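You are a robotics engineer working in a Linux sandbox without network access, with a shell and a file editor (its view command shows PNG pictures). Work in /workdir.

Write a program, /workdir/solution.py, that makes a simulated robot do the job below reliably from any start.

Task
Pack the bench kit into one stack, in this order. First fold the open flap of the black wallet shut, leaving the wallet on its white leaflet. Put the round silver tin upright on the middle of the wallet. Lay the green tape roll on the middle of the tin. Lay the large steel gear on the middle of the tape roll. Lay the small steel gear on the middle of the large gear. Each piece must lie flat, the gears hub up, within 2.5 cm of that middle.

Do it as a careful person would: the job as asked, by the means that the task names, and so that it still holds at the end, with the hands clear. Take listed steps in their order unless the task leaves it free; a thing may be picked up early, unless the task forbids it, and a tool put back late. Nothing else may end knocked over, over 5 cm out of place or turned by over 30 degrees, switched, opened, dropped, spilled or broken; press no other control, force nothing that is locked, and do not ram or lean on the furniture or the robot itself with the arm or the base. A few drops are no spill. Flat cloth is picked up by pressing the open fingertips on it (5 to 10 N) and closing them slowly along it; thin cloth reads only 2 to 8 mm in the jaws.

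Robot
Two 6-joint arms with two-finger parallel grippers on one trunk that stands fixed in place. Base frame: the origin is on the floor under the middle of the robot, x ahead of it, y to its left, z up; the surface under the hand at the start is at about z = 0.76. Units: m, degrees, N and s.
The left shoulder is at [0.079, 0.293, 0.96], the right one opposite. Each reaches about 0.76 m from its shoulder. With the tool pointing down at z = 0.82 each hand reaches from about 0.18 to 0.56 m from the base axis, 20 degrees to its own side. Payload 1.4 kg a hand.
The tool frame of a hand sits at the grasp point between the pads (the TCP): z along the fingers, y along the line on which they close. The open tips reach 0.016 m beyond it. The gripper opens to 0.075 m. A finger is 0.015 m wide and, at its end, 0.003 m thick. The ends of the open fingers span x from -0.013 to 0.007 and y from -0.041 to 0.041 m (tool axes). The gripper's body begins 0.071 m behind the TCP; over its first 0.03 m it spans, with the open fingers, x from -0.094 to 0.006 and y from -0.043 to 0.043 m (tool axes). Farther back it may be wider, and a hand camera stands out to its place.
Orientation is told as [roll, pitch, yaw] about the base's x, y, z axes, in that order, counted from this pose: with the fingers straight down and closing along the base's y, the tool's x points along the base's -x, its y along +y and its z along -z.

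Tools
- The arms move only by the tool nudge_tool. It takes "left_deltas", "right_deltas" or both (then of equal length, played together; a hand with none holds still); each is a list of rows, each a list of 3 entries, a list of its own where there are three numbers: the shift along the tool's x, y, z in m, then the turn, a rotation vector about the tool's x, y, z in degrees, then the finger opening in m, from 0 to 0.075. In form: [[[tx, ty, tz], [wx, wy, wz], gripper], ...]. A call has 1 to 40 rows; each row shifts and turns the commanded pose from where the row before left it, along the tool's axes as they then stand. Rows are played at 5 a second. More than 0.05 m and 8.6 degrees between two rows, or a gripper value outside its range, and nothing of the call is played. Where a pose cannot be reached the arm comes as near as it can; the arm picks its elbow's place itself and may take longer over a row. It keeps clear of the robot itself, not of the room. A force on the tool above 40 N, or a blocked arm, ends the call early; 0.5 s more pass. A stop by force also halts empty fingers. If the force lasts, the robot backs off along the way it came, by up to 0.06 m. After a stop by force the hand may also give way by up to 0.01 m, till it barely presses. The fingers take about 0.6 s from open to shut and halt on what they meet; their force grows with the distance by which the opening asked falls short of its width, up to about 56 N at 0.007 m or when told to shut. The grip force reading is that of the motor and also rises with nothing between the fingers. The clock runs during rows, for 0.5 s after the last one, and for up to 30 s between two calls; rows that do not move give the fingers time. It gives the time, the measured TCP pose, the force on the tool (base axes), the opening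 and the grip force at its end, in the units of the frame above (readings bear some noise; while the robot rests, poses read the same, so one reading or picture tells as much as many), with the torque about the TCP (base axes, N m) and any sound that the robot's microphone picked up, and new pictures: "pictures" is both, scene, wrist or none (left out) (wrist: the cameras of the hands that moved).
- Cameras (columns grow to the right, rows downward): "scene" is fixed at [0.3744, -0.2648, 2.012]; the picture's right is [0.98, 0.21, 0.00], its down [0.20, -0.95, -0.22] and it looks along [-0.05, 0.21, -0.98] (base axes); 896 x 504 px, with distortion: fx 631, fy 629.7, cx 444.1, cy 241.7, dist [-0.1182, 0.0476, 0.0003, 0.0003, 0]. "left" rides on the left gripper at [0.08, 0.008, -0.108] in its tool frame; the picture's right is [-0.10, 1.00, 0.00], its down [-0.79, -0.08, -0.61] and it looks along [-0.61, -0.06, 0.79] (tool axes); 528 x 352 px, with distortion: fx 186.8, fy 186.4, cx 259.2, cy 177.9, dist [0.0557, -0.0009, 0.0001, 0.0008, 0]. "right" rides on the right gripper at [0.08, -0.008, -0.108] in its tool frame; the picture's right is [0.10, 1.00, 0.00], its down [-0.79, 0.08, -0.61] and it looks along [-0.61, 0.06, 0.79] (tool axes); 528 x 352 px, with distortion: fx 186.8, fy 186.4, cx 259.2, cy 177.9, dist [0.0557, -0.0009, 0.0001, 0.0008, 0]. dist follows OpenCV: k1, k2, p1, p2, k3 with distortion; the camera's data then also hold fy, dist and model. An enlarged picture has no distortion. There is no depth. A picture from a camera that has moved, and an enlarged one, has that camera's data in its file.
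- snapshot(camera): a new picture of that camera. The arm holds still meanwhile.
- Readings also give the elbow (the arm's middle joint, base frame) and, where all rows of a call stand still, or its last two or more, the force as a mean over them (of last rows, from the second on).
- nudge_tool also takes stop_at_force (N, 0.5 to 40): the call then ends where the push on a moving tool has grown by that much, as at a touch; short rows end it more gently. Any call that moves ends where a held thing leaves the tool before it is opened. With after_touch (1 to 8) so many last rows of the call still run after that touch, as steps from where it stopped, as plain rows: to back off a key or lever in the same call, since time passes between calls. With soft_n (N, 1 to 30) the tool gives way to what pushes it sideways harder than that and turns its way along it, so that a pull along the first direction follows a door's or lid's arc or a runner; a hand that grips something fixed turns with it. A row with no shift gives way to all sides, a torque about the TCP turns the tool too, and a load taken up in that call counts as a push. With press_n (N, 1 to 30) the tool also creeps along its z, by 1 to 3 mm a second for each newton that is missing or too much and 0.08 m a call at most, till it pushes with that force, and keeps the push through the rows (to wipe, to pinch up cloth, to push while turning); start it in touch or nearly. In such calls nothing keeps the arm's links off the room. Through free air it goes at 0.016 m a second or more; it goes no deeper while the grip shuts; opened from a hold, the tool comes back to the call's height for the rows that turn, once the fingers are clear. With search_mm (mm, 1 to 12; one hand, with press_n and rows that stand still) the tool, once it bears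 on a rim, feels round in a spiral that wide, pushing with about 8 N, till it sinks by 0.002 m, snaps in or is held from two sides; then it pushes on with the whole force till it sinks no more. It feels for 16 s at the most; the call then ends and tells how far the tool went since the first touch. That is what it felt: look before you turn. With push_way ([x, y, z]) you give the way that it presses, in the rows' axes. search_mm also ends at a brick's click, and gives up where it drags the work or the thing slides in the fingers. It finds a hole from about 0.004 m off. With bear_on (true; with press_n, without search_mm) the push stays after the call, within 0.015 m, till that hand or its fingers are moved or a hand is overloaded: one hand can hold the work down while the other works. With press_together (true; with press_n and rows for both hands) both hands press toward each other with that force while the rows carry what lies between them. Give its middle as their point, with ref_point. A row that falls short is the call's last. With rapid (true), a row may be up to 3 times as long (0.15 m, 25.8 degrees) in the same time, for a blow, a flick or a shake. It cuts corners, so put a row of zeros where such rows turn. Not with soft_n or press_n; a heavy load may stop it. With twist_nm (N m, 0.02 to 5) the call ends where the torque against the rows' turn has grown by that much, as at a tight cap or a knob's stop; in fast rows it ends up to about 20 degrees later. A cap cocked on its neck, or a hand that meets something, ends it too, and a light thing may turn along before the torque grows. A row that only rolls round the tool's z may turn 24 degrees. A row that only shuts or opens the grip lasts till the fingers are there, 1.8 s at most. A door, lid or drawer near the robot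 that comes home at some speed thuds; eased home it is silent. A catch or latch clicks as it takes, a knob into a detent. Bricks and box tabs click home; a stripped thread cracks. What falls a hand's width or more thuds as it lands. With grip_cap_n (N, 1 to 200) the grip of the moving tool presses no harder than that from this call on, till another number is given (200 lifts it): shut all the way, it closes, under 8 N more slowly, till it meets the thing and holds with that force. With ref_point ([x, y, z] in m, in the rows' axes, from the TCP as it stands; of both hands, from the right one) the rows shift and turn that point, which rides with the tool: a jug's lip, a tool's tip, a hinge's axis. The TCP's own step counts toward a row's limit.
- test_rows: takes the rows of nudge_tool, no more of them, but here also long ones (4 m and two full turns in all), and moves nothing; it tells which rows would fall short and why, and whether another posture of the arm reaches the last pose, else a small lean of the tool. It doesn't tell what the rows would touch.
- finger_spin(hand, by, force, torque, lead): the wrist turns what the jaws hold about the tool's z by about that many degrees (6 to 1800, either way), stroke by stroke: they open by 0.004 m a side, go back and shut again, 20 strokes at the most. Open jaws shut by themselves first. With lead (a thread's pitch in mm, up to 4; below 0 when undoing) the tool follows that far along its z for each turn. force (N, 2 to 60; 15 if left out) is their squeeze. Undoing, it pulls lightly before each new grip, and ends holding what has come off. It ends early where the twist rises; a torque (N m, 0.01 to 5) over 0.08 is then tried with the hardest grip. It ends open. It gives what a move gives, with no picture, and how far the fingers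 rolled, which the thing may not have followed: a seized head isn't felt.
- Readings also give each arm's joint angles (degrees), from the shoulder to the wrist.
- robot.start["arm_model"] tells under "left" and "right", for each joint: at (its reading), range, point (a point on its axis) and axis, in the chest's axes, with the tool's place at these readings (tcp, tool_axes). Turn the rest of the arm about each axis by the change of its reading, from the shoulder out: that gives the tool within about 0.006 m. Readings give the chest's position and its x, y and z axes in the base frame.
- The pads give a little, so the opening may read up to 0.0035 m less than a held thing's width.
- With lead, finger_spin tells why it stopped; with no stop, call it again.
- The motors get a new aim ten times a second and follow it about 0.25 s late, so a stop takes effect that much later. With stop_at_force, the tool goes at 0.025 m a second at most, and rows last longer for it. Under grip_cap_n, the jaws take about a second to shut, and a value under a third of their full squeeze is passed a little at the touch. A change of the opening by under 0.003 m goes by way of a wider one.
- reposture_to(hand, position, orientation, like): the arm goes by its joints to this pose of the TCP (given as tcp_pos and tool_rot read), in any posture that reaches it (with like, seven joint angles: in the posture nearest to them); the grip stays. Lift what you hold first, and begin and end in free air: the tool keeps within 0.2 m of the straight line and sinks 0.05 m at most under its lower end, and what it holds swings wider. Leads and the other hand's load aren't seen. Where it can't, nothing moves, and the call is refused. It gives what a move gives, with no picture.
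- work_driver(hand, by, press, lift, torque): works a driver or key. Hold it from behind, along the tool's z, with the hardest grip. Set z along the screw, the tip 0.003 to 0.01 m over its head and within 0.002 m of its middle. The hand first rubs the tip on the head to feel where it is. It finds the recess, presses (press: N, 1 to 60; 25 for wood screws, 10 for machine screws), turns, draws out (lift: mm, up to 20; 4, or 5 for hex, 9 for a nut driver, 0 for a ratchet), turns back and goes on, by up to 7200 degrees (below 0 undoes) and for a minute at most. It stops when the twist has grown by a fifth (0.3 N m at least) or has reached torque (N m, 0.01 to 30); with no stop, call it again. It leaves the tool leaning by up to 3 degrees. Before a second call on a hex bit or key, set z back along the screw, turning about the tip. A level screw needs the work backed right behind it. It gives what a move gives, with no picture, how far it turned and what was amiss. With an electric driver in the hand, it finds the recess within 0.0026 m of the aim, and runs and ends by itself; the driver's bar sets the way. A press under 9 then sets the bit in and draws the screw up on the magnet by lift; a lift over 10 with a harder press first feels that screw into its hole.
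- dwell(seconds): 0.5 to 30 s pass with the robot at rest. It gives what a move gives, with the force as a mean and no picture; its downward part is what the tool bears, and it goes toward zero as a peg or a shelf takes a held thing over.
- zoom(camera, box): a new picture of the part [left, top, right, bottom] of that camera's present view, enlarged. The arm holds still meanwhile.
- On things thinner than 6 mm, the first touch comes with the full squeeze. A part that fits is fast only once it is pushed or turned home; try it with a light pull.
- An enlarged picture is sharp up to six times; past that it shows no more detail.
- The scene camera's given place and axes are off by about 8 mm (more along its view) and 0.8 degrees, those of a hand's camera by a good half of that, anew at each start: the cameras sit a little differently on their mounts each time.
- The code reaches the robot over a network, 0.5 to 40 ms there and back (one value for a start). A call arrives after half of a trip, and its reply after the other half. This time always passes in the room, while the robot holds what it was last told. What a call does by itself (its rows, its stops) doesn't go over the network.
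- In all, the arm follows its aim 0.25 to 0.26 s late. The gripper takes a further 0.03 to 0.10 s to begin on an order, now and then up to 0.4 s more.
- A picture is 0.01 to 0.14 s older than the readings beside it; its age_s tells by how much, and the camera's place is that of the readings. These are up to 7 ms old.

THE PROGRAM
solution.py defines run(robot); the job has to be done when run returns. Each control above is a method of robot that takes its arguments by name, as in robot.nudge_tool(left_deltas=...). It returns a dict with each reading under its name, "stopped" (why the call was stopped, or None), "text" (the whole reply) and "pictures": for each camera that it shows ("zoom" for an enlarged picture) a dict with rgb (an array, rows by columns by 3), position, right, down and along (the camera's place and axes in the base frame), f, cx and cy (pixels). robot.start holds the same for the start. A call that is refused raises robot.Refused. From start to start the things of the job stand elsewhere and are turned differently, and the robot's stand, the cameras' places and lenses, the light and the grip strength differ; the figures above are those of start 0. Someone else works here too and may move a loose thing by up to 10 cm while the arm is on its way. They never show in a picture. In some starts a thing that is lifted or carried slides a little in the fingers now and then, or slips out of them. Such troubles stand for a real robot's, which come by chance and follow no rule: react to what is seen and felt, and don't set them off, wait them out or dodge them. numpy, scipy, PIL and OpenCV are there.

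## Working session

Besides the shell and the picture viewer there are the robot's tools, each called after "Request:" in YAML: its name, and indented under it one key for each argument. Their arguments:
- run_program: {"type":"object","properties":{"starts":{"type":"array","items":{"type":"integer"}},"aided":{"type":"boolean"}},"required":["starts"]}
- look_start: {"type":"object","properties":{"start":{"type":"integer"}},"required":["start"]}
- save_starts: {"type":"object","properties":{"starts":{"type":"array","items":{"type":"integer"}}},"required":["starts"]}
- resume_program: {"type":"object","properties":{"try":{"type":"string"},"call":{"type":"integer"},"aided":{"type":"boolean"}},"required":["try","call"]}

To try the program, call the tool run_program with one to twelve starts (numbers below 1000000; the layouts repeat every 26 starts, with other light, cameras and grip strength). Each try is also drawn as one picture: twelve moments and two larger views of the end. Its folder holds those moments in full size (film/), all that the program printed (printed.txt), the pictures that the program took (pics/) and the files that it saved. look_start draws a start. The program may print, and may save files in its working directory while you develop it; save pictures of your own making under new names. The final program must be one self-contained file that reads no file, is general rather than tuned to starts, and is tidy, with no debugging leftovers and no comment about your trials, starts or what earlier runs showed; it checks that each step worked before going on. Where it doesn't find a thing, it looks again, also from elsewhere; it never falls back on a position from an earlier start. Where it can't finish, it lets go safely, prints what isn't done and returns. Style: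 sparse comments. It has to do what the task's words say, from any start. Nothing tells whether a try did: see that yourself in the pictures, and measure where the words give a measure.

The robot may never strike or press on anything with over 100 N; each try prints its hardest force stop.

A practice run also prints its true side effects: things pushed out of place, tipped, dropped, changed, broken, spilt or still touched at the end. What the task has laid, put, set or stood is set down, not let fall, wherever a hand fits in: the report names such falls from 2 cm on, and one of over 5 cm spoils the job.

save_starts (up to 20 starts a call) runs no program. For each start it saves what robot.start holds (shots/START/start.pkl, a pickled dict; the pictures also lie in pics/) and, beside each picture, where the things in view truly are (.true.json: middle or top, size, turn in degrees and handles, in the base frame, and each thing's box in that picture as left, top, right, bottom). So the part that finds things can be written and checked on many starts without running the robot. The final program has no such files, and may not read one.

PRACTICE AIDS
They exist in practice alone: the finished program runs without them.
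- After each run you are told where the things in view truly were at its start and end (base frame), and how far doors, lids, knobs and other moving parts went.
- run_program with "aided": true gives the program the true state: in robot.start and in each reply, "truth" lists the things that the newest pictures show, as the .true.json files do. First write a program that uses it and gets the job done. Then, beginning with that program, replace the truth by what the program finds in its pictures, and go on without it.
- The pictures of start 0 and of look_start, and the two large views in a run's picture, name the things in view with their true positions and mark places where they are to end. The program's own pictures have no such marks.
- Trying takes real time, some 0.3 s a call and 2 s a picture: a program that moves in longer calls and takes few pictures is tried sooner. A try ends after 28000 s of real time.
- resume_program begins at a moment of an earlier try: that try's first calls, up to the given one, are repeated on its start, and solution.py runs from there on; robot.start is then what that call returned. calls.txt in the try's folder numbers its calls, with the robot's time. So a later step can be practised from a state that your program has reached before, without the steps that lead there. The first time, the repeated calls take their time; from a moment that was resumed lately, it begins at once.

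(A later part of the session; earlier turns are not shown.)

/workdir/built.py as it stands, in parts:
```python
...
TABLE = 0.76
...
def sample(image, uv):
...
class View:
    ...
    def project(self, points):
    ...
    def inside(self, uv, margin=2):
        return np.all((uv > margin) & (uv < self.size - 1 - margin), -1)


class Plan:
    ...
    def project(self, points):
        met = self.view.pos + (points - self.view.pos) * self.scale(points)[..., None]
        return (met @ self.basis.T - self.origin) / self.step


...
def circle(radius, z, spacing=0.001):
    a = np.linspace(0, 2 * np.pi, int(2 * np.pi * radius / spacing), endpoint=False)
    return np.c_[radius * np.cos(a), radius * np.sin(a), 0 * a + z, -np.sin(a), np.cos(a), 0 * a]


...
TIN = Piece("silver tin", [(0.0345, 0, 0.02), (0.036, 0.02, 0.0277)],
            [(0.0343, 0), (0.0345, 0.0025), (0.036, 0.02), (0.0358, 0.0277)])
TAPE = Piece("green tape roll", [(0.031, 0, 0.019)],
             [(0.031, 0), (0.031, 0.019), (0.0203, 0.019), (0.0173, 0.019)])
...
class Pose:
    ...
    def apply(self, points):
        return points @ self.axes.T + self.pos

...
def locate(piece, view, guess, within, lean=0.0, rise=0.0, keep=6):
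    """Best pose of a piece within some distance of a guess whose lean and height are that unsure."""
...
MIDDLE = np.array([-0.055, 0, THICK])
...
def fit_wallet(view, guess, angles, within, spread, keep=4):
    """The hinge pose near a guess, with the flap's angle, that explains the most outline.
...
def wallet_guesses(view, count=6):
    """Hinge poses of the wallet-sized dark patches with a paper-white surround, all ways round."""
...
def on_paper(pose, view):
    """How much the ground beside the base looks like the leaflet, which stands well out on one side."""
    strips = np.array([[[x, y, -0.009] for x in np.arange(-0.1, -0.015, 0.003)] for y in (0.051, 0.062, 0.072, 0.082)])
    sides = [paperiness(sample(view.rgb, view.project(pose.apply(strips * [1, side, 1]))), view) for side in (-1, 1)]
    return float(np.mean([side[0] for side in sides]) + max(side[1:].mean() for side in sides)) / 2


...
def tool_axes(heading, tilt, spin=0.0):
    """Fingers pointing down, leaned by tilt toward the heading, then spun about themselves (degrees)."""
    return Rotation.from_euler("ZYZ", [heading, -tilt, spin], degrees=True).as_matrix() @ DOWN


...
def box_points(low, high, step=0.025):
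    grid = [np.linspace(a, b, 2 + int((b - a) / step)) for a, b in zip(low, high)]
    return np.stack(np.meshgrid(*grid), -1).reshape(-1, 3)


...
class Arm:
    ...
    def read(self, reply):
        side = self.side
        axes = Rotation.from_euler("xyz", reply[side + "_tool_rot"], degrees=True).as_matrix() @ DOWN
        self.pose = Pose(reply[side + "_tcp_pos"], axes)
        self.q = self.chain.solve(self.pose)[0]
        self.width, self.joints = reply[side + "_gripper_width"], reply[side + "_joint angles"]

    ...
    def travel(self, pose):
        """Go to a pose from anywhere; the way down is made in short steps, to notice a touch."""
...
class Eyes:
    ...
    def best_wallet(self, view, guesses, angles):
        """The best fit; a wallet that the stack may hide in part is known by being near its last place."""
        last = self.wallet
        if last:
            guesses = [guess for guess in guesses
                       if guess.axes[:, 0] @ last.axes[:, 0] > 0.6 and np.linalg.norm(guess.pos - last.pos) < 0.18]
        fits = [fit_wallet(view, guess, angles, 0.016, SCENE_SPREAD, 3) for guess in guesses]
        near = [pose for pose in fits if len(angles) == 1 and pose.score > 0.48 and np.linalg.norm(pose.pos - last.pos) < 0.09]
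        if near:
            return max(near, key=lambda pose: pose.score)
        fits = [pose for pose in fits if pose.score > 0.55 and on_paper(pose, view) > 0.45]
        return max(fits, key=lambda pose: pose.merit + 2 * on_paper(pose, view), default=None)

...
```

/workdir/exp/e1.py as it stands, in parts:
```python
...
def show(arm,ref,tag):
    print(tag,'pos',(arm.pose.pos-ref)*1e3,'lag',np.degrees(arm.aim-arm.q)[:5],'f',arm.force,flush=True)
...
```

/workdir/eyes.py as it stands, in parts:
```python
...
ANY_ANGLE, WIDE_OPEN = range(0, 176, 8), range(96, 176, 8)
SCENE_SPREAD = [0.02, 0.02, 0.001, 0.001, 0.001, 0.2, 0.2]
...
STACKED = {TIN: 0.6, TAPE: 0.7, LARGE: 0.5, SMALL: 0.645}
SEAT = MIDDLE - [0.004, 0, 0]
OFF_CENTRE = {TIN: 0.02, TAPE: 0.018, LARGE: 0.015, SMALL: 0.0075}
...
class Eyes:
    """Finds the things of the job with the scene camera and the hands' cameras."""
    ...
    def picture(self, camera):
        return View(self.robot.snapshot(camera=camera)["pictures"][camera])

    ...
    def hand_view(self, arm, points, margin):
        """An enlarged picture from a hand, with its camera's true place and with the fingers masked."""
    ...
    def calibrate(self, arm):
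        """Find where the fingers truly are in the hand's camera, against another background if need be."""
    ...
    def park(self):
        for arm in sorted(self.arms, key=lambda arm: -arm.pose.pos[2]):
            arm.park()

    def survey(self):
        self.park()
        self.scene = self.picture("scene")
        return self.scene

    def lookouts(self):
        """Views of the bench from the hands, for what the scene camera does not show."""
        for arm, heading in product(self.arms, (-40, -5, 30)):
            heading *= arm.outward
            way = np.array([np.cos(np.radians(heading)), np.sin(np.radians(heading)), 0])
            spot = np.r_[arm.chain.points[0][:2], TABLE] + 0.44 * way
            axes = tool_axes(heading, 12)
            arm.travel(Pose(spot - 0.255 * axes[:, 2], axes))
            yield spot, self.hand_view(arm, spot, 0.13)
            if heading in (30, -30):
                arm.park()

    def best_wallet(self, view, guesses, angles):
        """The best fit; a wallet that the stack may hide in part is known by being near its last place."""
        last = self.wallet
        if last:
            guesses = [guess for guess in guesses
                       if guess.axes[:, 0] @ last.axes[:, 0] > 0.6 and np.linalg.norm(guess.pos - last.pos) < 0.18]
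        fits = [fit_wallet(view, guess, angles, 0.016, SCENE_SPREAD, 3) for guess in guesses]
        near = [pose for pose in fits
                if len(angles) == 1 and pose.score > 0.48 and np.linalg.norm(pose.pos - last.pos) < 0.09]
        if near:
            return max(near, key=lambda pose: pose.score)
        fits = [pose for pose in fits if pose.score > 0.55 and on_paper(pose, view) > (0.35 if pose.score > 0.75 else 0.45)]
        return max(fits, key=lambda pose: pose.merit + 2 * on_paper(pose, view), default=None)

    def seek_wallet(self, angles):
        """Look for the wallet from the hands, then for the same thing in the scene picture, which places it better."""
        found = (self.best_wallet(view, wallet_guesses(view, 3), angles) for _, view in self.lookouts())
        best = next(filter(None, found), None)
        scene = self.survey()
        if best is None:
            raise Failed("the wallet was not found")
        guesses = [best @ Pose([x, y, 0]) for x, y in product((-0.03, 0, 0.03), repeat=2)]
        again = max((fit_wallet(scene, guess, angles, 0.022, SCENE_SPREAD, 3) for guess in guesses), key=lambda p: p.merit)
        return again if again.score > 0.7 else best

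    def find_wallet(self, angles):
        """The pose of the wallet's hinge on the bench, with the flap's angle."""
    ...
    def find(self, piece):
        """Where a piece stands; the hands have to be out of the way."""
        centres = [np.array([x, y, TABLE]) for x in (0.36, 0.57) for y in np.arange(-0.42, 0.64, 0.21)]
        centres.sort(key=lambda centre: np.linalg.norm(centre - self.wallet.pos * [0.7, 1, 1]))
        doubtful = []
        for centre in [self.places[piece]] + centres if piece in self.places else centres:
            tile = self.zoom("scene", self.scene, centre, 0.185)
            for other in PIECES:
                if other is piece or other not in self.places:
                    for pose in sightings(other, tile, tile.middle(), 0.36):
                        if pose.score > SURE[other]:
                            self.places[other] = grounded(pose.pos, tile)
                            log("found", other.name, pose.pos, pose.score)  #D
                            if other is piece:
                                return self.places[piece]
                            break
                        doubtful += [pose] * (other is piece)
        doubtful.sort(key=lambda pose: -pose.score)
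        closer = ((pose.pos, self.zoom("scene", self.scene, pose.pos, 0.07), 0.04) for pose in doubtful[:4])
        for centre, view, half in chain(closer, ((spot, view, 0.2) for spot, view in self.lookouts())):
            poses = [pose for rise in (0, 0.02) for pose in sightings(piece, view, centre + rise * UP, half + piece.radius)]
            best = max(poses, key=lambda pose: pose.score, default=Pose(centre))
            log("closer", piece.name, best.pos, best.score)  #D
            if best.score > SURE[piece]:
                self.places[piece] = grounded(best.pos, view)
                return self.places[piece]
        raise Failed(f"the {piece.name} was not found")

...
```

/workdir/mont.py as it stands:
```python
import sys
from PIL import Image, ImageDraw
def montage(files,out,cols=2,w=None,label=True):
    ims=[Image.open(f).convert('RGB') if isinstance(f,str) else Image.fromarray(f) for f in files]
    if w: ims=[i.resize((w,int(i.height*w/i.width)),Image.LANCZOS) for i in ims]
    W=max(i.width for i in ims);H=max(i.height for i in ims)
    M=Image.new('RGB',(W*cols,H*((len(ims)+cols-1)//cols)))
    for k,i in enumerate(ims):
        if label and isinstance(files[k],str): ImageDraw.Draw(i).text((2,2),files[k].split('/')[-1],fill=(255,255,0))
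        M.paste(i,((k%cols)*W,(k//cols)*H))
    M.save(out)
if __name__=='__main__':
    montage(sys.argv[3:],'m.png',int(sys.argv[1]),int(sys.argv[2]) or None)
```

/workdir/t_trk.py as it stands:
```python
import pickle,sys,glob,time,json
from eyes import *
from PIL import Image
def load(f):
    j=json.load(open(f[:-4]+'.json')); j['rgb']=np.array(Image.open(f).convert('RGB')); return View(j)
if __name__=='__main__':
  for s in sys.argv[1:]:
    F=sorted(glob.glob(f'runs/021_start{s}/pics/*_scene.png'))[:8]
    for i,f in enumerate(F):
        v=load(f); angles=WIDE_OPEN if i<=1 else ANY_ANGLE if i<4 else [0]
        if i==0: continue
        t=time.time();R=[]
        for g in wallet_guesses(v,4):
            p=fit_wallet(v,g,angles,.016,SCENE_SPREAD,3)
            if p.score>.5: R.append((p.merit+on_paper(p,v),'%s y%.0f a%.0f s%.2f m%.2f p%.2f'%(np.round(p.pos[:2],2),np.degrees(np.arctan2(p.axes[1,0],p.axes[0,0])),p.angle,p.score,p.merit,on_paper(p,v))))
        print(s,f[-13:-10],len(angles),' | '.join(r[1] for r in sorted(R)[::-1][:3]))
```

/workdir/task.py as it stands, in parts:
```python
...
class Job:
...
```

```bash
cd /workdir && python3 - <<'EOF'
p='eyes.py'; s=open(p).read()
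old='''on_paper(pose, view) > (0.35 if pose.score > 0.75 else 0.45)]'''
assert old in s; s=s.replace(old,'on_paper(pose, view) > 0.45]')
old='''        self.scene = self.picture("scene")
        return self.scene
'''
new='''        scene = self.scene = self.picture("scene")
        uv = scene.project(BENCH)
        scene.tint = np.median(sample(scene.rgb, uv[scene.inside(uv)]), 0) + 8.0
        return scene
'''
assert old in s; s=s.replace(old,new)
old='''SEAT = MIDDLE'''
new='''BENCH = box_points([0.3, -0.35, TABLE], [0.55, 0.35, TABLE], 0.012)
SEAT = MIDDLE'''
assert old in s; s=s.replace(old,new,1)
old=s[s.index('    def lookouts(self):'):s.index('    def best_wallet')]
new='''    def lookouts(self, reach, tilt, margin):
        """Views of the bench at that reach from the hands, for what the scene camera does not show."""
        for arm, heading in product(self.arms, (-40, -5, 30)):
            heading *= arm.outward
            way = np.array([np.cos(np.radians(heading)), np.sin(np.radians(heading)), 0])
            spot = np.r_[arm.chain.points[0][:2], TABLE] + reach * way
            axes = tool_axes(heading, tilt)
            arm.travel(Pose(spot + 0.25 * axes[:, 2] / axes[2, 2], axes))
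            yield spot, self.hand_view(arm, spot, margin)
            if heading in (30, -30):
                arm.park()

'''
s=s.replace(old,new)
old='''for _, view in self.lookouts())
        best ='''
assert old in s; s=s.replace(old,'''for _, view in self.lookouts(0.61, 30, 0.19))
        best =''')
old='''for spot, view in self.lookouts())):'''
assert old in s; s=s.replace(old,'''for spot, view in self.lookouts(0.44, 12, 0.13))):''')
open(p,'w').write(s)
EOF
python3 build.py
cat > t_pap3.py <<'EOF'
import eyes,time,glob,sys,os
from eyes import *
from t_trk import load
from multiprocessing import Pool
eyes.record=lambda *a:None; eyes.log=lambda *a:None
def f(path):
    v=load(path); E=Eyes(None,[]); E.picture=lambda c:v; E.survey()
    fits=[fit_wallet(v,g,WIDE_OPEN,0.016,SCENE_SPREAD,3) for g in wallet_guesses(v,3)]
    fits=sorted([(p.merit+2*on_paper(p,v),p.score,on_paper(p,v),p.pos,p.angle) for p in fits if p.score>.55 and on_paper(p,v)>.45],key=lambda t:-t[0])
    other=[t for t in fits if np.linalg.norm(t[3]-fits[0][3])>.02]
    return path,fits[0],other[:1]
ds=[sorted(glob.glob(d+'/pics/*_scene.png'))[1] for d in sorted(glob.glob('runs/03[78]_*')+glob.glob('runs/045_*')+glob.glob('runs/05[12]_*'))]
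with Pool(os.cpu_count()) as p: r=p.map(f,ds)
for d,a,o in sorted([t for t in r if t[2]],key=lambda t:t[1][0]-t[2][0][0])[:8]: print(d,np.round(a[:3],2),np.round(o[0][:3],2),np.round(o[0][3]-a[3],3),round(o[0][4]))
EOF
timeout 575 python3 t_pap3.py
```

```text
1916 lines
runs/038_start142/pics/009_scene.png [2.77 0.83 0.97] [2.13 0.59 0.98] [-0.076  0.072  0.   ] 95
runs/037_start132/pics/009_scene.png [2.8  0.83 0.98] [2.15 0.57 0.98] [-0.051  0.08  -0.   ] 105
runs/037_start136/pics/008_scene.png [2.87 0.87 0.97] [2.2  0.65 0.98] [-0.039 -0.099  0.   ] 105
runs/037_start138/pics/008_scene.png [3.   0.94 0.96] [2.22 0.66 0.96] [-0.013  0.095 -0.   ] 106
runs/052_start171/pics/009_scene.png [3.16 0.99 0.99] [2.35 0.78 0.99] [-0.026 -0.104 -0.   ] 104
runs/045_start114/pics/009_scene.png [3.12 1.   0.99] [1.95 0.64 0.87] [ 0.056 -0.13   0.   ] 96
runs/051_start114/pics/009_scene.png [3.12 1.   0.99] [1.95 0.64 0.87] [ 0.056 -0.13   0.   ] 96
runs/037_start133/pics/009_scene.png [2.82 0.85 0.96] [1.39 0.67 0.48] [-0.007  0.034  0.   ] 123
```

```bash
cd /workdir && ls shots/3 shots/3/pics; python3 -c "
import json;d=json.load(open('shots/3/pics/000_scene.true.json'));print(str(d)[:900])"
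```

```text
shots/3:
pics
start.pkl

shots/3/pics:
000_left.json
000_left.png
000_left.true.json
000_right.json
000_right.png
000_right.true.json
000_scene.json
000_scene.png
000_scene.true.json
{'time_s': 0.0, 'things': [{'name': 'wallet flap', 'centre': [0.626, -0.137, 0.792], 'moves': 'turns', 'axis': [0.98, 0.21, 0.0], 'pivot': [0.616, -0.089, 0.77], 'now': 149.6, 'shut_open': [0.0, 175.0], 'box': [441, 342, 514, 418]}, {'name': 'grease tin', 'centre': [0.48, 0.15, 0.773], 'size': [0.069, 0.069, 0.026], 'yaw': -90.0, 'tilt': 0, 'foot_top_z': [0.76, 0.786], 'box': [503, 203, 537, 219]}, {'name': 'wallet', 'centre': [0.605, -0.036, 0.767], 'size': [0.11, 0.088, 0.009], 'yaw': -78.0, 'tilt': 2, 'foot_top_z': [0.761, 0.774], 'box': [473, 285, 546, 364]}, {'name': 'insulating tape', 'centre': [0.401, -0.175, 0.769], 'size': [0.062, 0.062, 0.019], 'yaw': -116.0, 'tilt': 0, 'foot_top_z': [0.76, 0.779], 'box': [344, 285, 382, 323]}, {'name': 'grease tin lid', 'centre': [0.48, 0.15, 0.784], 'size': [0.072, 0.072, 0.008], 'yaw': -90.0, 'tilt': 0, 'foot_top_z': [0.78, 0.788], 'box': [5
```

```bash
cd /workdir && cat > t_green.py <<'EOF'
import eyes,glob,json
from eyes import *
from t_trk import load
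out=[]
for d in sorted(glob.glob('shots/*')):
    v=load(d+'/pics/000_scene.png'); T={t['name']:t for t in json.load(open(d+'/pics/000_scene.true.json'))['things']}
    if 'insulating tape' not in T or 'grease tin lid' not in T: continue
    row=[]
    E=Eyes(None,[]); E.picture=lambda c:v
    poses=[]
    for piece,n in ((TAPE,'insulating tape'),(TIN,'grease tin lid')):
        poses.append(locate(piece,v,Pose([*T[n]['centre'][:2],TABLE]),0.035,0.01,0.006))
    if min(p.score for p in poses)<.6: continue
    for mode in (0,1):
        if mode: E.survey()
        for p in poses:
            r,g,b=(np.median(sample(v.rgb,v.project(p.apply(circle(0.026,TAPE.face)[:,:3]))),0)+8.)/v.tint
            row.append(g/max(r,b))
    out.append(row)
out=np.array(out); print(len(out)); print('tape/tin old, tape/tin new'); print(np.sort(out,0)[[0,1,2,-3,-2,-1]].round(2))
EOF
python3 t_green.py
cat > solution.py <<'EOF'
import sys; sys.path.insert(0,'/workdir')
import task, traceback, eyes, numpy as np
def run(robot):
    sys.stdout=open('log.txt','w')
    try:
        job=task.Job(robot); E=job.eyes; E.park()
        for arm in job.arms: E.calibrate(arm)
        W=E.find_wallet(eyes.WIDE_OPEN); E.wallet=None
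        for spot,view in E.lookouts(0.61,30,0.19):
            b=E.best_wallet(view,eyes.wallet_guesses(view,3),eyes.WIDE_OPEN)
            print('look',spot.round(2),b and ((b.pos-W.pos).round(3),round(b.score,2),round(b.angle),round(eyes.on_paper(b,view),2)))
        b=E.seek_wallet(eyes.WIDE_OPEN); print('seek',(b.pos-W.pos).round(3),b.score,b.angle)
    except Exception: print(traceback.format_exc())
    sys.stdout.close(); sys.stdout=sys.__stdout__
EOF
```

```text
38
tape/tin old, tape/tin new
[[1.24 0.93 1.21 0.9 ]
 [1.25 0.93 1.22 0.91]
 [1.26 0.93 1.22 0.91]
 [1.53 0.98 1.5  0.95]
 [1.55 0.99 1.5  0.96]
 [1.55 0.99 1.5  1.  ]]
```

Request:
run_program:
  starts: [159,110,150,168]
  aided: false

```text
start 159: the program ran to its end; ended at 124 s after 58 calls; force stops 0; side effects: none; picture: runs/053_start159/film.png
truly, at the start (base frame, m): wallet flap middle [0.626, -0.137, 0.792], turned to 149.6 degrees (shut 0.0, open 175.0); grease tin middle [0.48, 0.15, 0.773], turned -90.0 degrees; wallet middle [0.605, -0.036, 0.767], turned -78.0 degrees; insulating tape middle [0.401, -0.175, 0.769], turned -116.0 degrees; grease tin lid middle [0.48, 0.15, 0.784], turned -90.0 degrees; large spur gear middle [0.538, -0.272, 0.768], turned -172.0 degrees; small spur gear middle [0.455, 0.016, 0.768], turned -171.0 degrees; measuring jug middle [0.44, -0.53, 0.858], turned -90.0 degrees; tester power key middle [0.614, -0.25, 0.814], slid to -0.0 (shut 0.0, open 0.002); tester run key middle [0.614, -0.281, 0.814], slid to -0.0 (shut 0.0, open 0.002); tester ohm key middle [0.614, -0.312, 0.814], slid to -0.0 (shut 0.0, open 0.002); tester speed dial middle [0.645, -0.26, 0.821], turned to 0.0 degrees (shut 0.0, open 120.0); tester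 direction knob middle [0.645, -0.308, 0.821], turned to 0.0 degrees (shut 0.0, open 60.0); stepper tester middle [0.65, -0.23, 0.786], turned -90.0 degrees; parts leaflet middle [0.619, -0.03, 0.762], its own corners [[0.532, 0.036, 0.76], [0.533, 0.024, 0.761], [0.686, 0.046, 0.763], [0.687, 0.056, 0.76]], 52% lying open; ultrasonic bath timer knob middle [0.595, -0.524, 0.792], turned to 0.0 degrees (shut 0.0, open 270.0)
truly, at the end (base frame, m): wallet flap middle [0.626, -0.137, 0.792], turned to 149.6 degrees (shut 0.0, open 175.0); wallet middle [0.605, -0.036, 0.767], turned -78.0 degrees; insulating tape middle [0.401, -0.175, 0.769], turned -116.0 degrees; grease tin lid middle [0.48, 0.15, 0.784], turned -90.0 degrees; large spur gear middle [0.538, -0.272, 0.768], turned -172.0 degrees; small spur gear middle [0.455, 0.016, 0.768], turned -171.0 degrees; measuring jug middle [0.44, -0.53, 0.858], turned -90.0 degrees
truly, parts that move: wallet flap turns from 0 (shut) to 175 (open) degrees: 149.6 at the start, 149.6 to 149.6 on the way, 149.6 at the end; tester power key slides from 0 (shut) to 2 (open) mm: -0 at the start, -0 to -0 on the way, -0 at the end; tester run key slides from 0 (shut) to 2 (open) mm: -0 at the start, -0 to -0 on the way, -0 at the end; tester ohm key slides from 0 (shut) to 2 (open) mm: -0 at the start, -0 to -0 on the way, -0 at the end; tester speed dial turns from 0 (shut) to 120 (open) degrees: 0 at the start, 0 to 0 on the way, 0 at the end; tester direction knob turns from 0 (shut) to 60 (open) degrees: 0 at the start, 0 to 0 on the way, 0 at the end; ultrasonic bath timer knob turns from 0 (shut) to 270 (open) degrees: 0 at the start, 0 to 0 on the way, 0 at the end; pinion turns from 0 (shut) to 360 (open) degrees: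 -0 at the start, -0 to -0 on the way, -0 at the end

start 110: the program ran to its end; ended at 189 s after 90 calls; force stops 0; side effects: none; picture: runs/053_start110/film.png
truly, at the start (base frame, m): wallet flap middle [0.475, 0.541, 0.791], turned to 150.0 degrees (shut 0.0, open 175.0); grease tin middle [0.269, 0.481, 0.773], turned -45.0 degrees; wallet middle [0.437, 0.444, 0.767], turned 69.0 degrees; insulating tape middle [0.574, 0.136, 0.769], turned 38.0 degrees; grease tin lid middle [0.269, 0.481, 0.784], turned -45.0 degrees; large spur gear middle [0.488, 0.167, 0.768], turned 68.0 degrees; small spur gear middle [0.305, 0.249, 0.768], turned -149.0 degrees; hollow-ended pulley middle [0.311, 0.663, 0.79], turned to 0.0 degrees (shut 0.0, open 360.0); five-way motor plug middle [0.302, 0.633, 0.764], turned 32.0 degrees; motor lead middle [0.326, 0.617, 0.766]; ferrite-lead round stepper motor middle [0.312, 0.664, 0.77], turned -46.0 degrees; brushed motor middle [0.215, 0.737, 0.779], turned 136.0 degrees; pinion middle [0.369, 0.611, 0.79], turned to -0.0 degrees (shut 0.0, open 360.0); brass-pinion round stepper motor middle [0.368, 0.612, 0.771], turned -101.0 degrees; motor lead middle [0.329, 0.69, 0.771]; phase wire middle [0.168, 0.776, 0.767]
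truly, at the end (base frame, m): wallet flap middle [0.475, 0.541, 0.791], turned to 150.0 degrees (shut 0.0, open 175.0); grease tin middle [0.269, 0.481, 0.773], turned -45.0 degrees; wallet middle [0.437, 0.444, 0.767], turned 69.0 degrees; insulating tape middle [0.574, 0.136, 0.769], turned 38.0 degrees; grease tin lid middle [0.269, 0.481, 0.784], turned -45.0 degrees; large spur gear middle [0.488, 0.167, 0.768], turned 68.0 degrees; small spur gear middle [0.305, 0.249, 0.768], turned -149.0 degrees; hollow-ended pulley middle [0.311, 0.663, 0.79], turned to 0.0 degrees (shut 0.0, open 360.0); brushed motor middle [0.215, 0.737, 0.779], turned 136.0 degrees; five-way motor plug middle [0.302, 0.633, 0.764], turned 32.0 degrees; ferrite-lead round stepper motor middle [0.312, 0.664, 0.77], turned -46.0 degrees; motor lead middle [0.326, 0.617, 0.766]; phase wire middle [0.168, 0.776, 0.767]; pinion middle [0.369, 0.611, 0.79], turned to -0.0 degrees (shut 0.0, open 360.0); motor lead middle [0.329, 0.69, 0.771]; phase wire middle [0.164, 0.779, 0.766]
truly, parts that move: wallet flap turns from 0 (shut) to 175 (open) degrees: 150 at the start, 150 to 150 on the way, 150 at the end; hollow-ended pulley turns from 0 (shut) to 360 (open) degrees: 0 at the start, 0 to 0 on the way, 0 at the end; pinion turns from 0 (shut) to 360 (open) degrees: -0 at the start, -0 to -0 on the way, -0 at the end; tester run key slides from 0 (shut) to 2 (open) mm: -0 at the start, -0 to -0 on the way, -0 at the end; tester ohm key slides from 0 (shut) to 2 (open) mm: -0 at the start, -0 to -0 on the way, -0 at the end; tester power key slides from 0 (shut) to 2 (open) mm: -0 at the start, -0 to -0 on the way, -0 at the end; tester direction knob turns from 0 (shut) to 60 (open) degrees: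 0 at the start, 0 to 0 on the way, 0 at the end; tester speed dial turns from 0 (shut) to 120 (open) degrees: 0 at the start, 0 to 0 on the way, 0 at the end

start 150: the program ran to its end; ended at 125 s after 58 calls; force stops 0; side effects: none; picture: runs/053_start150/film.png
truly, at the start (base frame, m): wallet flap middle [0.705, -0.002, 0.792], turned to 149.7 degrees (shut 0.0, open 175.0); grease tin middle [0.48, 0.2, 0.773], turned -90.0 degrees; wallet middle [0.61, 0.039, 0.767], turned -23.0 degrees; insulating tape middle [0.384, -0.125, 0.769], turned -99.0 degrees; grease tin lid middle [0.48, 0.2, 0.784], turned -90.0 degrees; large spur gear middle [0.534, -0.227, 0.768], turned -117.0 degrees; small spur gear middle [0.458, -0.028, 0.768], turned 103.0 degrees; tester power key middle [0.614, -0.2, 0.814], slid to -0.0 (shut 0.0, open 0.002); tester run key middle [0.614, -0.231, 0.814], slid to -0.0 (shut 0.0, open 0.002); parts leaflet middle [0.613, 0.054, 0.762], its own corners [[0.509, 0.021, 0.76], [0.519, 0.015, 0.761], [0.59, 0.153, 0.763], [0.581, 0.159, 0.76]], 52% lying open; tester ohm key middle [0.614, -0.262, 0.814], slid to -0.0 (shut 0.0, open 0.002); tester speed dial middle [0.645, -0.21, 0.821], turned to 0.0 degrees (shut 0.0, open 120.0); measuring jug middle [0.44, -0.48, 0.858], turned -90.0 degrees; pinion middle [0.643, 0.221, 0.79], turned to -0.0 degrees (shut 0.0, open 360.0); motor lead middle [0.617, 0.256, 0.766]; tester direction knob middle [0.645, -0.258, 0.821], turned to 0.0 degrees (shut 0.0, open 60.0)
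truly, at the end (base frame, m): wallet flap middle [0.705, -0.002, 0.792], turned to 149.7 degrees (shut 0.0, open 175.0); grease tin middle [0.48, 0.2, 0.773], turned -90.0 degrees; wallet middle [0.61, 0.039, 0.767], turned -23.0 degrees; insulating tape middle [0.384, -0.125, 0.769], turned -99.0 degrees; grease tin lid middle [0.48, 0.2, 0.784], turned -90.0 degrees; large spur gear middle [0.534, -0.227, 0.768], turned -117.0 degrees; small spur gear middle [0.458, -0.028, 0.768], turned 103.0 degrees; measuring jug middle [0.44, -0.48, 0.858], turned -90.0 degrees
truly, parts that move: wallet flap turns from 0 (shut) to 175 (open) degrees: 149.7 at the start, 149.7 to 149.7 on the way, 149.7 at the end; tester power key slides from 0 (shut) to 2 (open) mm: -0 at the start, -0 to -0 on the way, -0 at the end; tester run key slides from 0 (shut) to 2 (open) mm: -0 at the start, -0 to -0 on the way, -0 at the end; tester ohm key slides from 0 (shut) to 2 (open) mm: -0 at the start, -0 to -0 on the way, -0 at the end; tester speed dial turns from 0 (shut) to 120 (open) degrees: 0 at the start, 0 to 0 on the way, 0 at the end; pinion turns from 0 (shut) to 360 (open) degrees: -0 at the start, -0 to -0 on the way, -0 at the end; tester direction knob turns from 0 (shut) to 60 (open) degrees: 0 at the start, 0 to 0 on the way, 0 at the end; hollow-ended pulley turns from 0 (shut) to 360 (open) degrees: 0 at the start, 0 to 0 on the way, 0 at the end

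start 168: the program ran to its end; ended at 135 s after 63 calls; force stops 0; side effects: none; picture: runs/053_start168/film.png
truly, at the start (base frame, m): wallet flap middle [0.551, -0.061, 0.792], turned to 149.2 degrees (shut 0.0, open 175.0); grease tin middle [0.43, 0.2, 0.773], turned -90.0 degrees; wallet middle [0.476, 0.01, 0.767], turned -43.0 degrees; insulating tape middle [0.309, -0.055, 0.769], turned -5.0 degrees; grease tin lid middle [0.43, 0.2, 0.784], turned -90.0 degrees; large spur gear middle [0.49, -0.277, 0.768], turned -141.0 degrees; small spur gear middle [0.34, 0.207, 0.768], turned -162.0 degrees; parts leaflet middle [0.484, 0.023, 0.762], its own corners [[0.375, 0.028, 0.76], [0.382, 0.018, 0.761], [0.496, 0.124, 0.763], [0.49, 0.133, 0.76]], 52% lying open; tester power key middle [0.564, -0.2, 0.814], slid to -0.0 (shut 0.0, open 0.002); motor lead middle [0.567, 0.256, 0.766]; tester run key middle [0.564, -0.231, 0.814], slid to -0.0 (shut 0.0, open 0.002); five-way motor plug middle [0.562, 0.284, 0.764], turned -13.0 degrees; brass-pinion round stepper motor middle [0.592, 0.223, 0.771], turned -146.0 degrees; hollow-ended pulley middle [0.588, 0.299, 0.79], turned to 0.0 degrees (shut 0.0, open 360.0); tester ohm key middle [0.564, -0.262, 0.814], slid to -0.0 (shut 0.0, open 0.002); tester speed dial middle [0.595, -0.21, 0.821], turned to 0.0 degrees (shut 0.0, open 120.0)
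truly, at the end (base frame, m): wallet flap middle [0.551, -0.061, 0.792], turned to 149.2 degrees (shut 0.0, open 175.0); wallet middle [0.476, 0.01, 0.767], turned -43.0 degrees; insulating tape middle [0.309, -0.055, 0.769], turned -5.0 degrees; grease tin lid middle [0.43, 0.2, 0.784], turned -90.0 degrees; large spur gear middle [0.49, -0.277, 0.768], turned -141.0 degrees; small spur gear middle [0.34, 0.207, 0.768], turned -162.0 degrees; measuring jug middle [0.39, -0.48, 0.858], turned -90.0 degrees; ultrasonic bath timer knob middle [0.545, -0.474, 0.792], turned to 0.0 degrees (shut 0.0, open 270.0)
truly, parts that move: wallet flap turns from 0 (shut) to 175 (open) degrees: 149.2 at the start, 149.2 to 149.2 on the way, 149.2 at the end; tester power key slides from 0 (shut) to 2 (open) mm: -0 at the start, -0 to -0 on the way, -0 at the end; tester run key slides from 0 (shut) to 2 (open) mm: -0 at the start, -0 to -0 on the way, -0 at the end; hollow-ended pulley turns from 0 (shut) to 360 (open) degrees: 0 at the start, 0 to 0 on the way, 0 at the end; tester ohm key slides from 0 (shut) to 2 (open) mm: -0 at the start, -0 to -0 on the way, -0 at the end; tester speed dial turns from 0 (shut) to 120 (open) degrees: 0 at the start, 0 to 0 on the way, 0 at the end; ultrasonic bath power button slides from 0 (shut) to 2 (open) mm: -0 at the start, -0 to -0 on the way, -0 at the end; ultrasonic bath timer knob turns from 0 (shut) to 270 (open) degrees: 0 at the start, 0 to 0 on the way, 0 at the end
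```

```bash
cd /workdir && cp old/solution_run052.py solution.py; tail -n 14 runs/053*/log.txt; P=runs/053_start110/pics; python3 mont.py 3 520 $(ls $P/*_zoom.png | sed -n 4,9p) $(ls runs/053_start159/pics/*_zoom.png | sed -n 4,9p)
```

```text
==> runs/053_start110/log.txt <==
         move [-1.6  0.8  1.2] [ 1.4 -0.9  0.4]  lag [ 0.14 -0.79  0.5  -0.68] lead [-0.2  -0.81  0.34 -0.2 ] room 32
         move [-0.1 -0.1 -1.2] [0.  0.  0.4]  lag [-0.24  0.73 -0.44  0.18] lead [-0.2   0.8  -0.34  0.2 ] room 18
         move [-1.3 -1.5  1.5] [ 0.5  0.6 -0.1]  lag [-0.11 -0.65  0.46 -0.78] lead [-0.2  -0.8   0.34 -0.2 ] room 32
         move [ 0.2  0.3 -0.6] [0.4 0.5 0.1]  lag [ 0.2   0.36  0.4  -0.48] lead [ 0.2   0.82 -0.34  0.2 ] room 18
         move [-1.9 -0.9  1.2] [ 1.1  0.8 -0.3]  lag [ 0.01 -0.57  0.32 -0.73] lead [-0.2  -0.82  0.34 -0.2 ] room 32
         move [-0.7  0.1 -2.7] [1.3 0.7 0.6]  lag [ 0.09  1.13 -1.28  0.55] lead [-0.11  0.84 -0.34  0.2 ] room 18
         move [0.3 1.8 0.4] [1.2 0.1 0.5]  lag [ 0.15 -0.57 -0.08 -0.15] lead [ 0.16 -0.84  0.34 -0.2 ] room 32
Traceback (most recent call last):
  File "solution.py", line 12, in run
    b=E.seek_wallet(eyes.WIDE_OPEN); print('seek',(b.pos-W.pos).round(3),b.score,b.angle)
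  File "/workdir/eyes.py", line 144, in seek_wallet
    raise Failed("the wallet was not found")
arm.Failed: the wallet was not found


==> runs/053_start150/log.txt <==
         move [-1.7  1.3  1.8] [-0.2 -0.8 -1.4]  lag [ 0.03 -1.05  1.29 -1.03] lead [-0.15 -0.83  0.34 -0.2 ] room 32
look [0.59 0.6  0.76] None
         move [ 0.7  0.6 -1. ] [-0.3 -0.2  0.3]  lag [ 0.26  0.47 -0.03 -0.28] lead [ 0.2   0.8  -0.34 -0.2 ] room 18
         move [-2.1 -0.4  0.2] [ 0.5 -0.1  0.3]  lag [ 0.1  -0.63  0.11 -0.35] lead [ 0.2  -0.8   0.34 -0.2 ] room 32
look [0.53 0.09 0.76] (array([ 0.01 , -0.015, -0.   ]), np.float64(0.73), 155, 0.99)
         move [-1.  -0.5 -0.1] [0.8 0.1 0.3]  lag [-0.16  1.22 -1.05  0.4 ] lead [-0.2   0.81 -0.34  0.2 ] room 18
         move [-1.2  0.4  1.1] [ 1.3 -0.  -0.1]  lag [ 0.1  -0.54  0.19 -0.52] lead [ 0.2  -0.81  0.34 -0.2 ] room 32
look [ 0.67 -0.25  0.76] None
         move [1.5 0.1 3.3] [ 0.7 -0.1 -1.2]  lag [ 0.24 -0.58  0.62 -0.22] lead [ 0.2  -0.82  0.34 -0.2 ] room 18
         move [-0.7 -1.1 -0.3] [ 1.   0.3 -1.1]  lag [ 0.06 -0.66  0.32 -0.34] lead [-0.11 -0.82  0.34 -0.2 ] room 32
look [ 0.59 -0.61  0.76] None
         move [1.6 3.  1. ] [-0.6 -1.1 -0.3]  lag [ 0.65  1.51 -1.34  0.9 ] lead [ 0.2   0.8  -0.34  0.2 ] room 18
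         move [-0.6  1.   2.3] [-0.4 -1.4 -1.2]  lag [ 0.36 -0.45  0.41 -0.52] lead [ 0.2  -0.8   0.34 -0.2 ] room 32
seek [-0.  0.  0.] 0.9787151582001725 154.004674782345

==> runs/053_start159/log.txt <==
look [0.59 0.61 0.76] None
         move [ 0.3  0.3 -0.5] [-0.1 -0.1  0.2]  lag [-0.18  0.89  0.06  0.11] lead [-0.2   0.81  0.34 -0.2 ] room 18
         move [-1.7  0.4  1.2] [ 0.5 -0.2 -0.2]  lag [-0.2  -0.52  0.12 -0.17] lead [-0.02 -0.81  0.34 -0.2 ] room 32
look [0.53 0.09 0.76] (array([-0.051,  0.065,  0.   ]), np.float64(0.57), 132, 0.46)
         move [-1.   0.8 -1.3] [ 0.8 -0.5  0.2]  lag [ 0.    1.42 -1.57  0.82] lead [ 0.2   0.8  -0.34  0.2 ] room 18
         move [ 0.2 -0.3 -0.3] [ 0.8 -0.4  0.3]  lag [-0.22 -0.73  0.14 -0.18] lead [-0.2  -0.8   0.34 -0.2 ] room 32
look [ 0.67 -0.25  0.76] None
         rest [0.5 0.2 0.9]
         move [-0.7 -0.4 -0.7] [ 1.  -0.3  0.6]  lag [-0.11  1.25 -1.25  0.57] lead [-0.2   0.81 -0.34  0.2 ] room 18
         move [0.1 1.5 1.8] [ 1.  -0.8 -0.1]  lag [ 0.07 -0.53  0.24 -0.49] lead [ 0.2  -0.81  0.34 -0.2 ] room 32
look [ 0.59 -0.6   0.76] None
         move [ 1.5 -0.8  2.3] [-0.5  0.3 -0.8]  lag [ 0.29 -1.24  1.5  -0.62] lead [ 0.2  -0.8   0.34 -0.2 ] room 18
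         move [-0.1 -0.6  1.7] [-0.5  0.5 -1.4]  lag [ 0.19 -1.15  1.42 -0.94] lead [ 0.2  -0.8   0.34 -0.2 ] room 32
seek [ 0.001 -0.001 -0.   ] 0.7899941521170895 143.62358185327582

==> runs/053_start168/log.txt <==
         move [-1.8  0.1 -1.6] [ 0.6 -0.   0.6]  lag [ 0.09  1.92 -2.59  1.63] lead [ 0.2   0.8  -0.34  0.2 ] room 18
         move [-0.3 -0.5 -0.5] [0.7 0.1 0.7]  lag [-0.23 -0.61 -0.15  0.  ] lead [-0.2  -0.8   0.34 -0.2 ] room 32
look [0.53 0.09 0.76] (array([0.012, 0.018, 0.   ]), np.float64(0.62), 154, 0.72)
         move [ 0.2 -1.6 -0.5] [0.6 0.7 0.9]  lag [ 0.38  1.07 -1.03  0.53] lead [ 0.2   0.81 -0.34  0.2 ] room 18
         move [-2.1  1.2  0.5] [1.4 0.3 0.7]  lag [ 0.11 -0.41 -0.24 -0.32] lead [ 0.2  -0.81  0.34 -0.2 ] room 32
look [ 0.67 -0.25  0.76] None
         move [ 1.7 -0.7 -2.1] [0.8 0.5 1.5]  lag [ 0.22  1.02 -1.34  1.02] lead [ 0.2   0.83 -0.34  0.2 ] room 18
         move [-1.7 -0.1  2.2] [1.4 0.5 0.7]  lag [ 0.06 -0.93  0.82 -1.08] lead [-0.2  -0.83  0.34 -0.2 ] room 32
look [ 0.59 -0.61  0.76] None
         move [-0.2 -0.3 -1.7] [0.1 0.1 0.6]  lag [-0.14  0.73 -0.58  0.31] lead [-0.17  0.8  -0.34  0.2 ] room 18
         move [-1.5 -0.4  0.9] [0.6 0.2 0.3]  lag [ 0.01 -0.59  0.09 -0.17] lead [ 0.17 -0.8   0.34 -0.2 ] room 32
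         move [ 0.4 -0.2  3. ] [ 0.4  0.3 -0.8]  lag [-0.29 -0.56  0.48 -0.19] lead [-0.2  -0.81  0.34 -0.2 ] room 18
         move [-1.4  0.9  0.2] [ 0.9 -0.  -0.8]  lag [-0.2  -0.26 -0.26 -0.04] lead [-0.2  -0.81  0.34 -0.2 ] room 32
seek [0.467 0.006 0.   ] 0.5782125607574298 154.9437964081214
```

View /workdir/m.png

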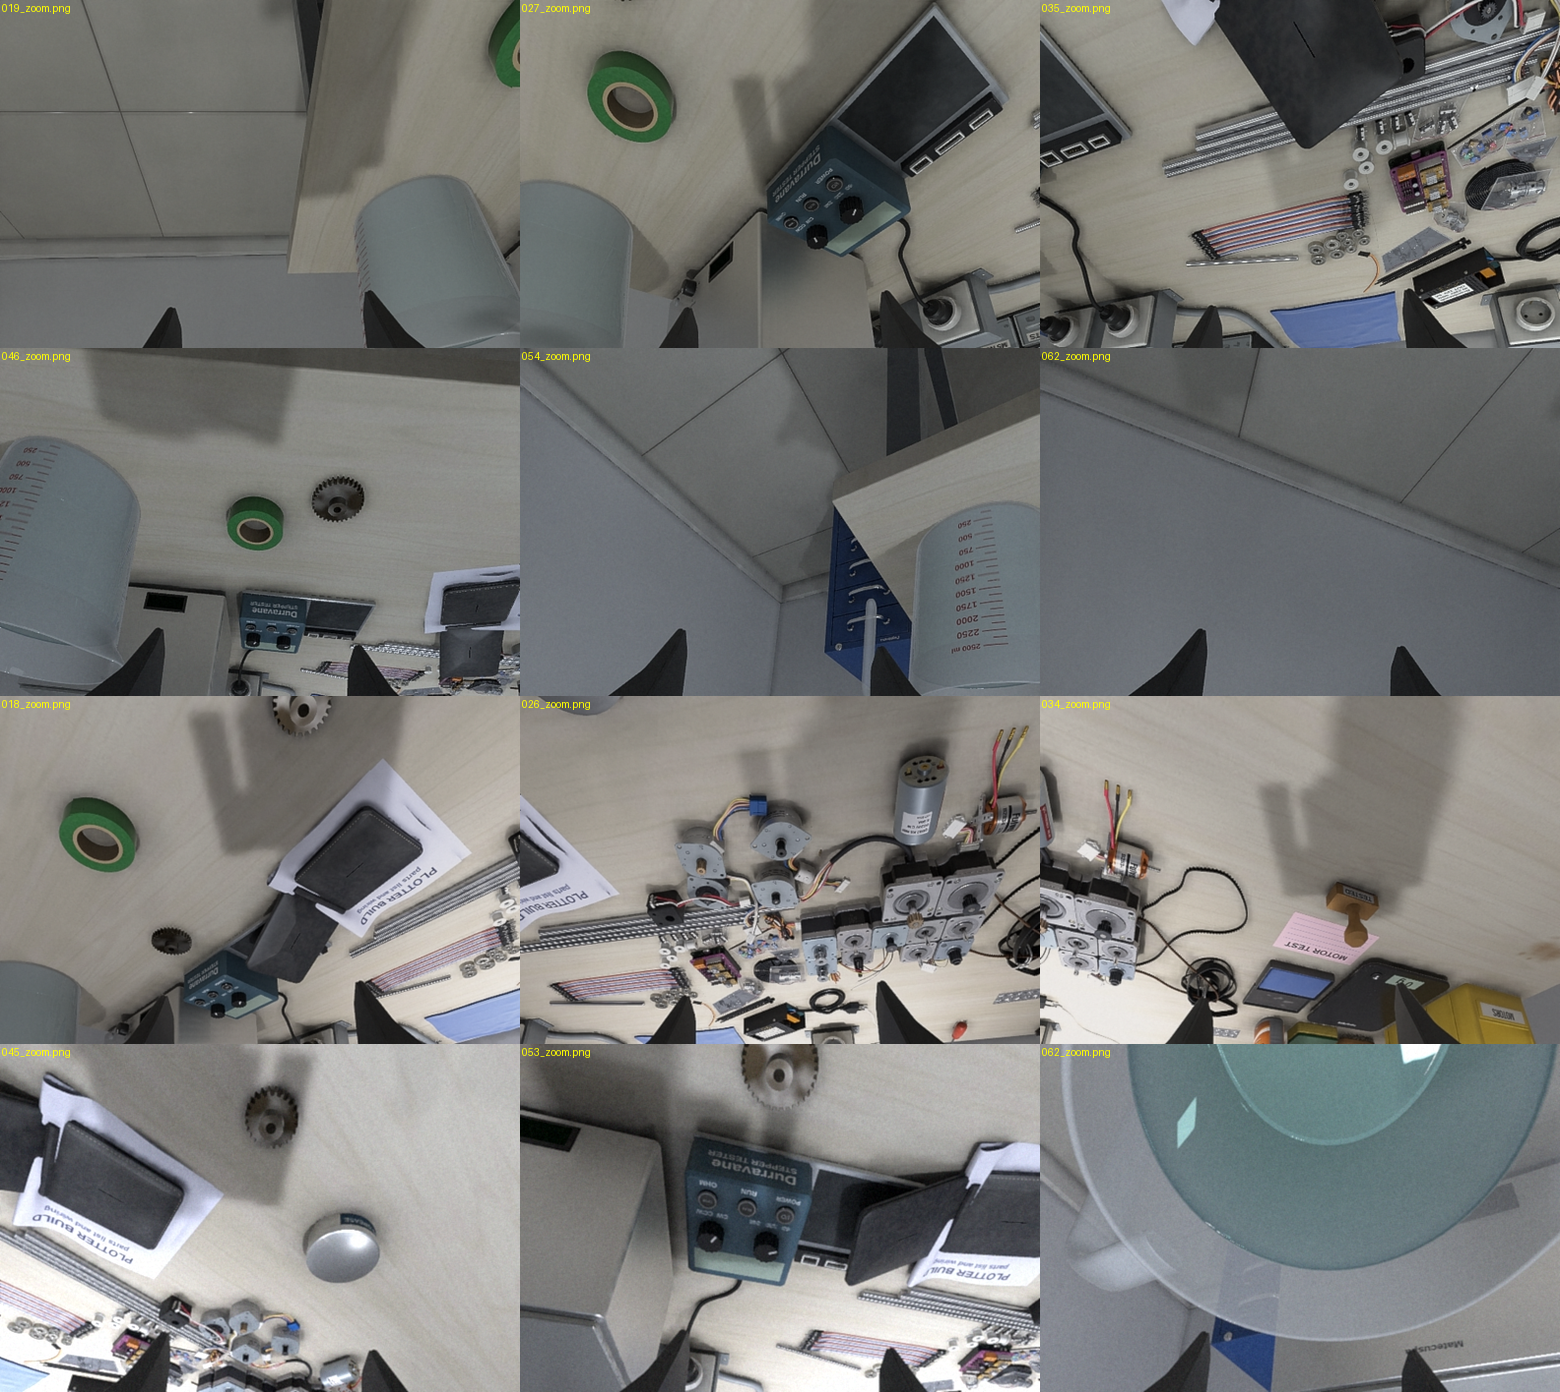

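```bash
cd /workdir && python3 - <<'EOF'
p='eyes.py'; s=open(p).read()
old='''        found = (self.best_wallet(view, wallet_guesses(view, 3), angles) for _, view in self.lookouts(0.61, 30, 0.19))
        best = next(filter(None, found), None)
'''
new='''        for spot, view in chain(self.lookouts(0.61, 30, 0.19), self.lookouts(0.44, 12, 0.19)):
            guesses = [guess for guess in wallet_guesses(view, 5) if np.linalg.norm(guess.pos - spot) < 0.26]
            best = self.best_wallet(view, guesses, angles)
            if best:
                break
'''
assert old in s; s=s.replace(old,new)
open(p,'w').write(s)
EOF
python3 build.py
cat > solution.py <<'EOF'
import sys; sys.path.insert(0,'/workdir')
import task, traceback, eyes, numpy as np
def run(robot):
    sys.stdout=open('log.txt','w')
    try:
        job=task.Job(robot); E=job.eyes; E.park()
        for arm in job.arms: E.calibrate(arm)
        W=E.find_wallet(eyes.WIDE_OPEN); E.wallet=None
        b=E.seek_wallet(eyes.WIDE_OPEN); print('seek',(b.pos-W.pos).round(3),b.score,b.angle)
    except Exception: print(traceback.format_exc())
    sys.stdout.close(); sys.stdout=sys.__stdout__
EOF
```

```text
1919 lines
```

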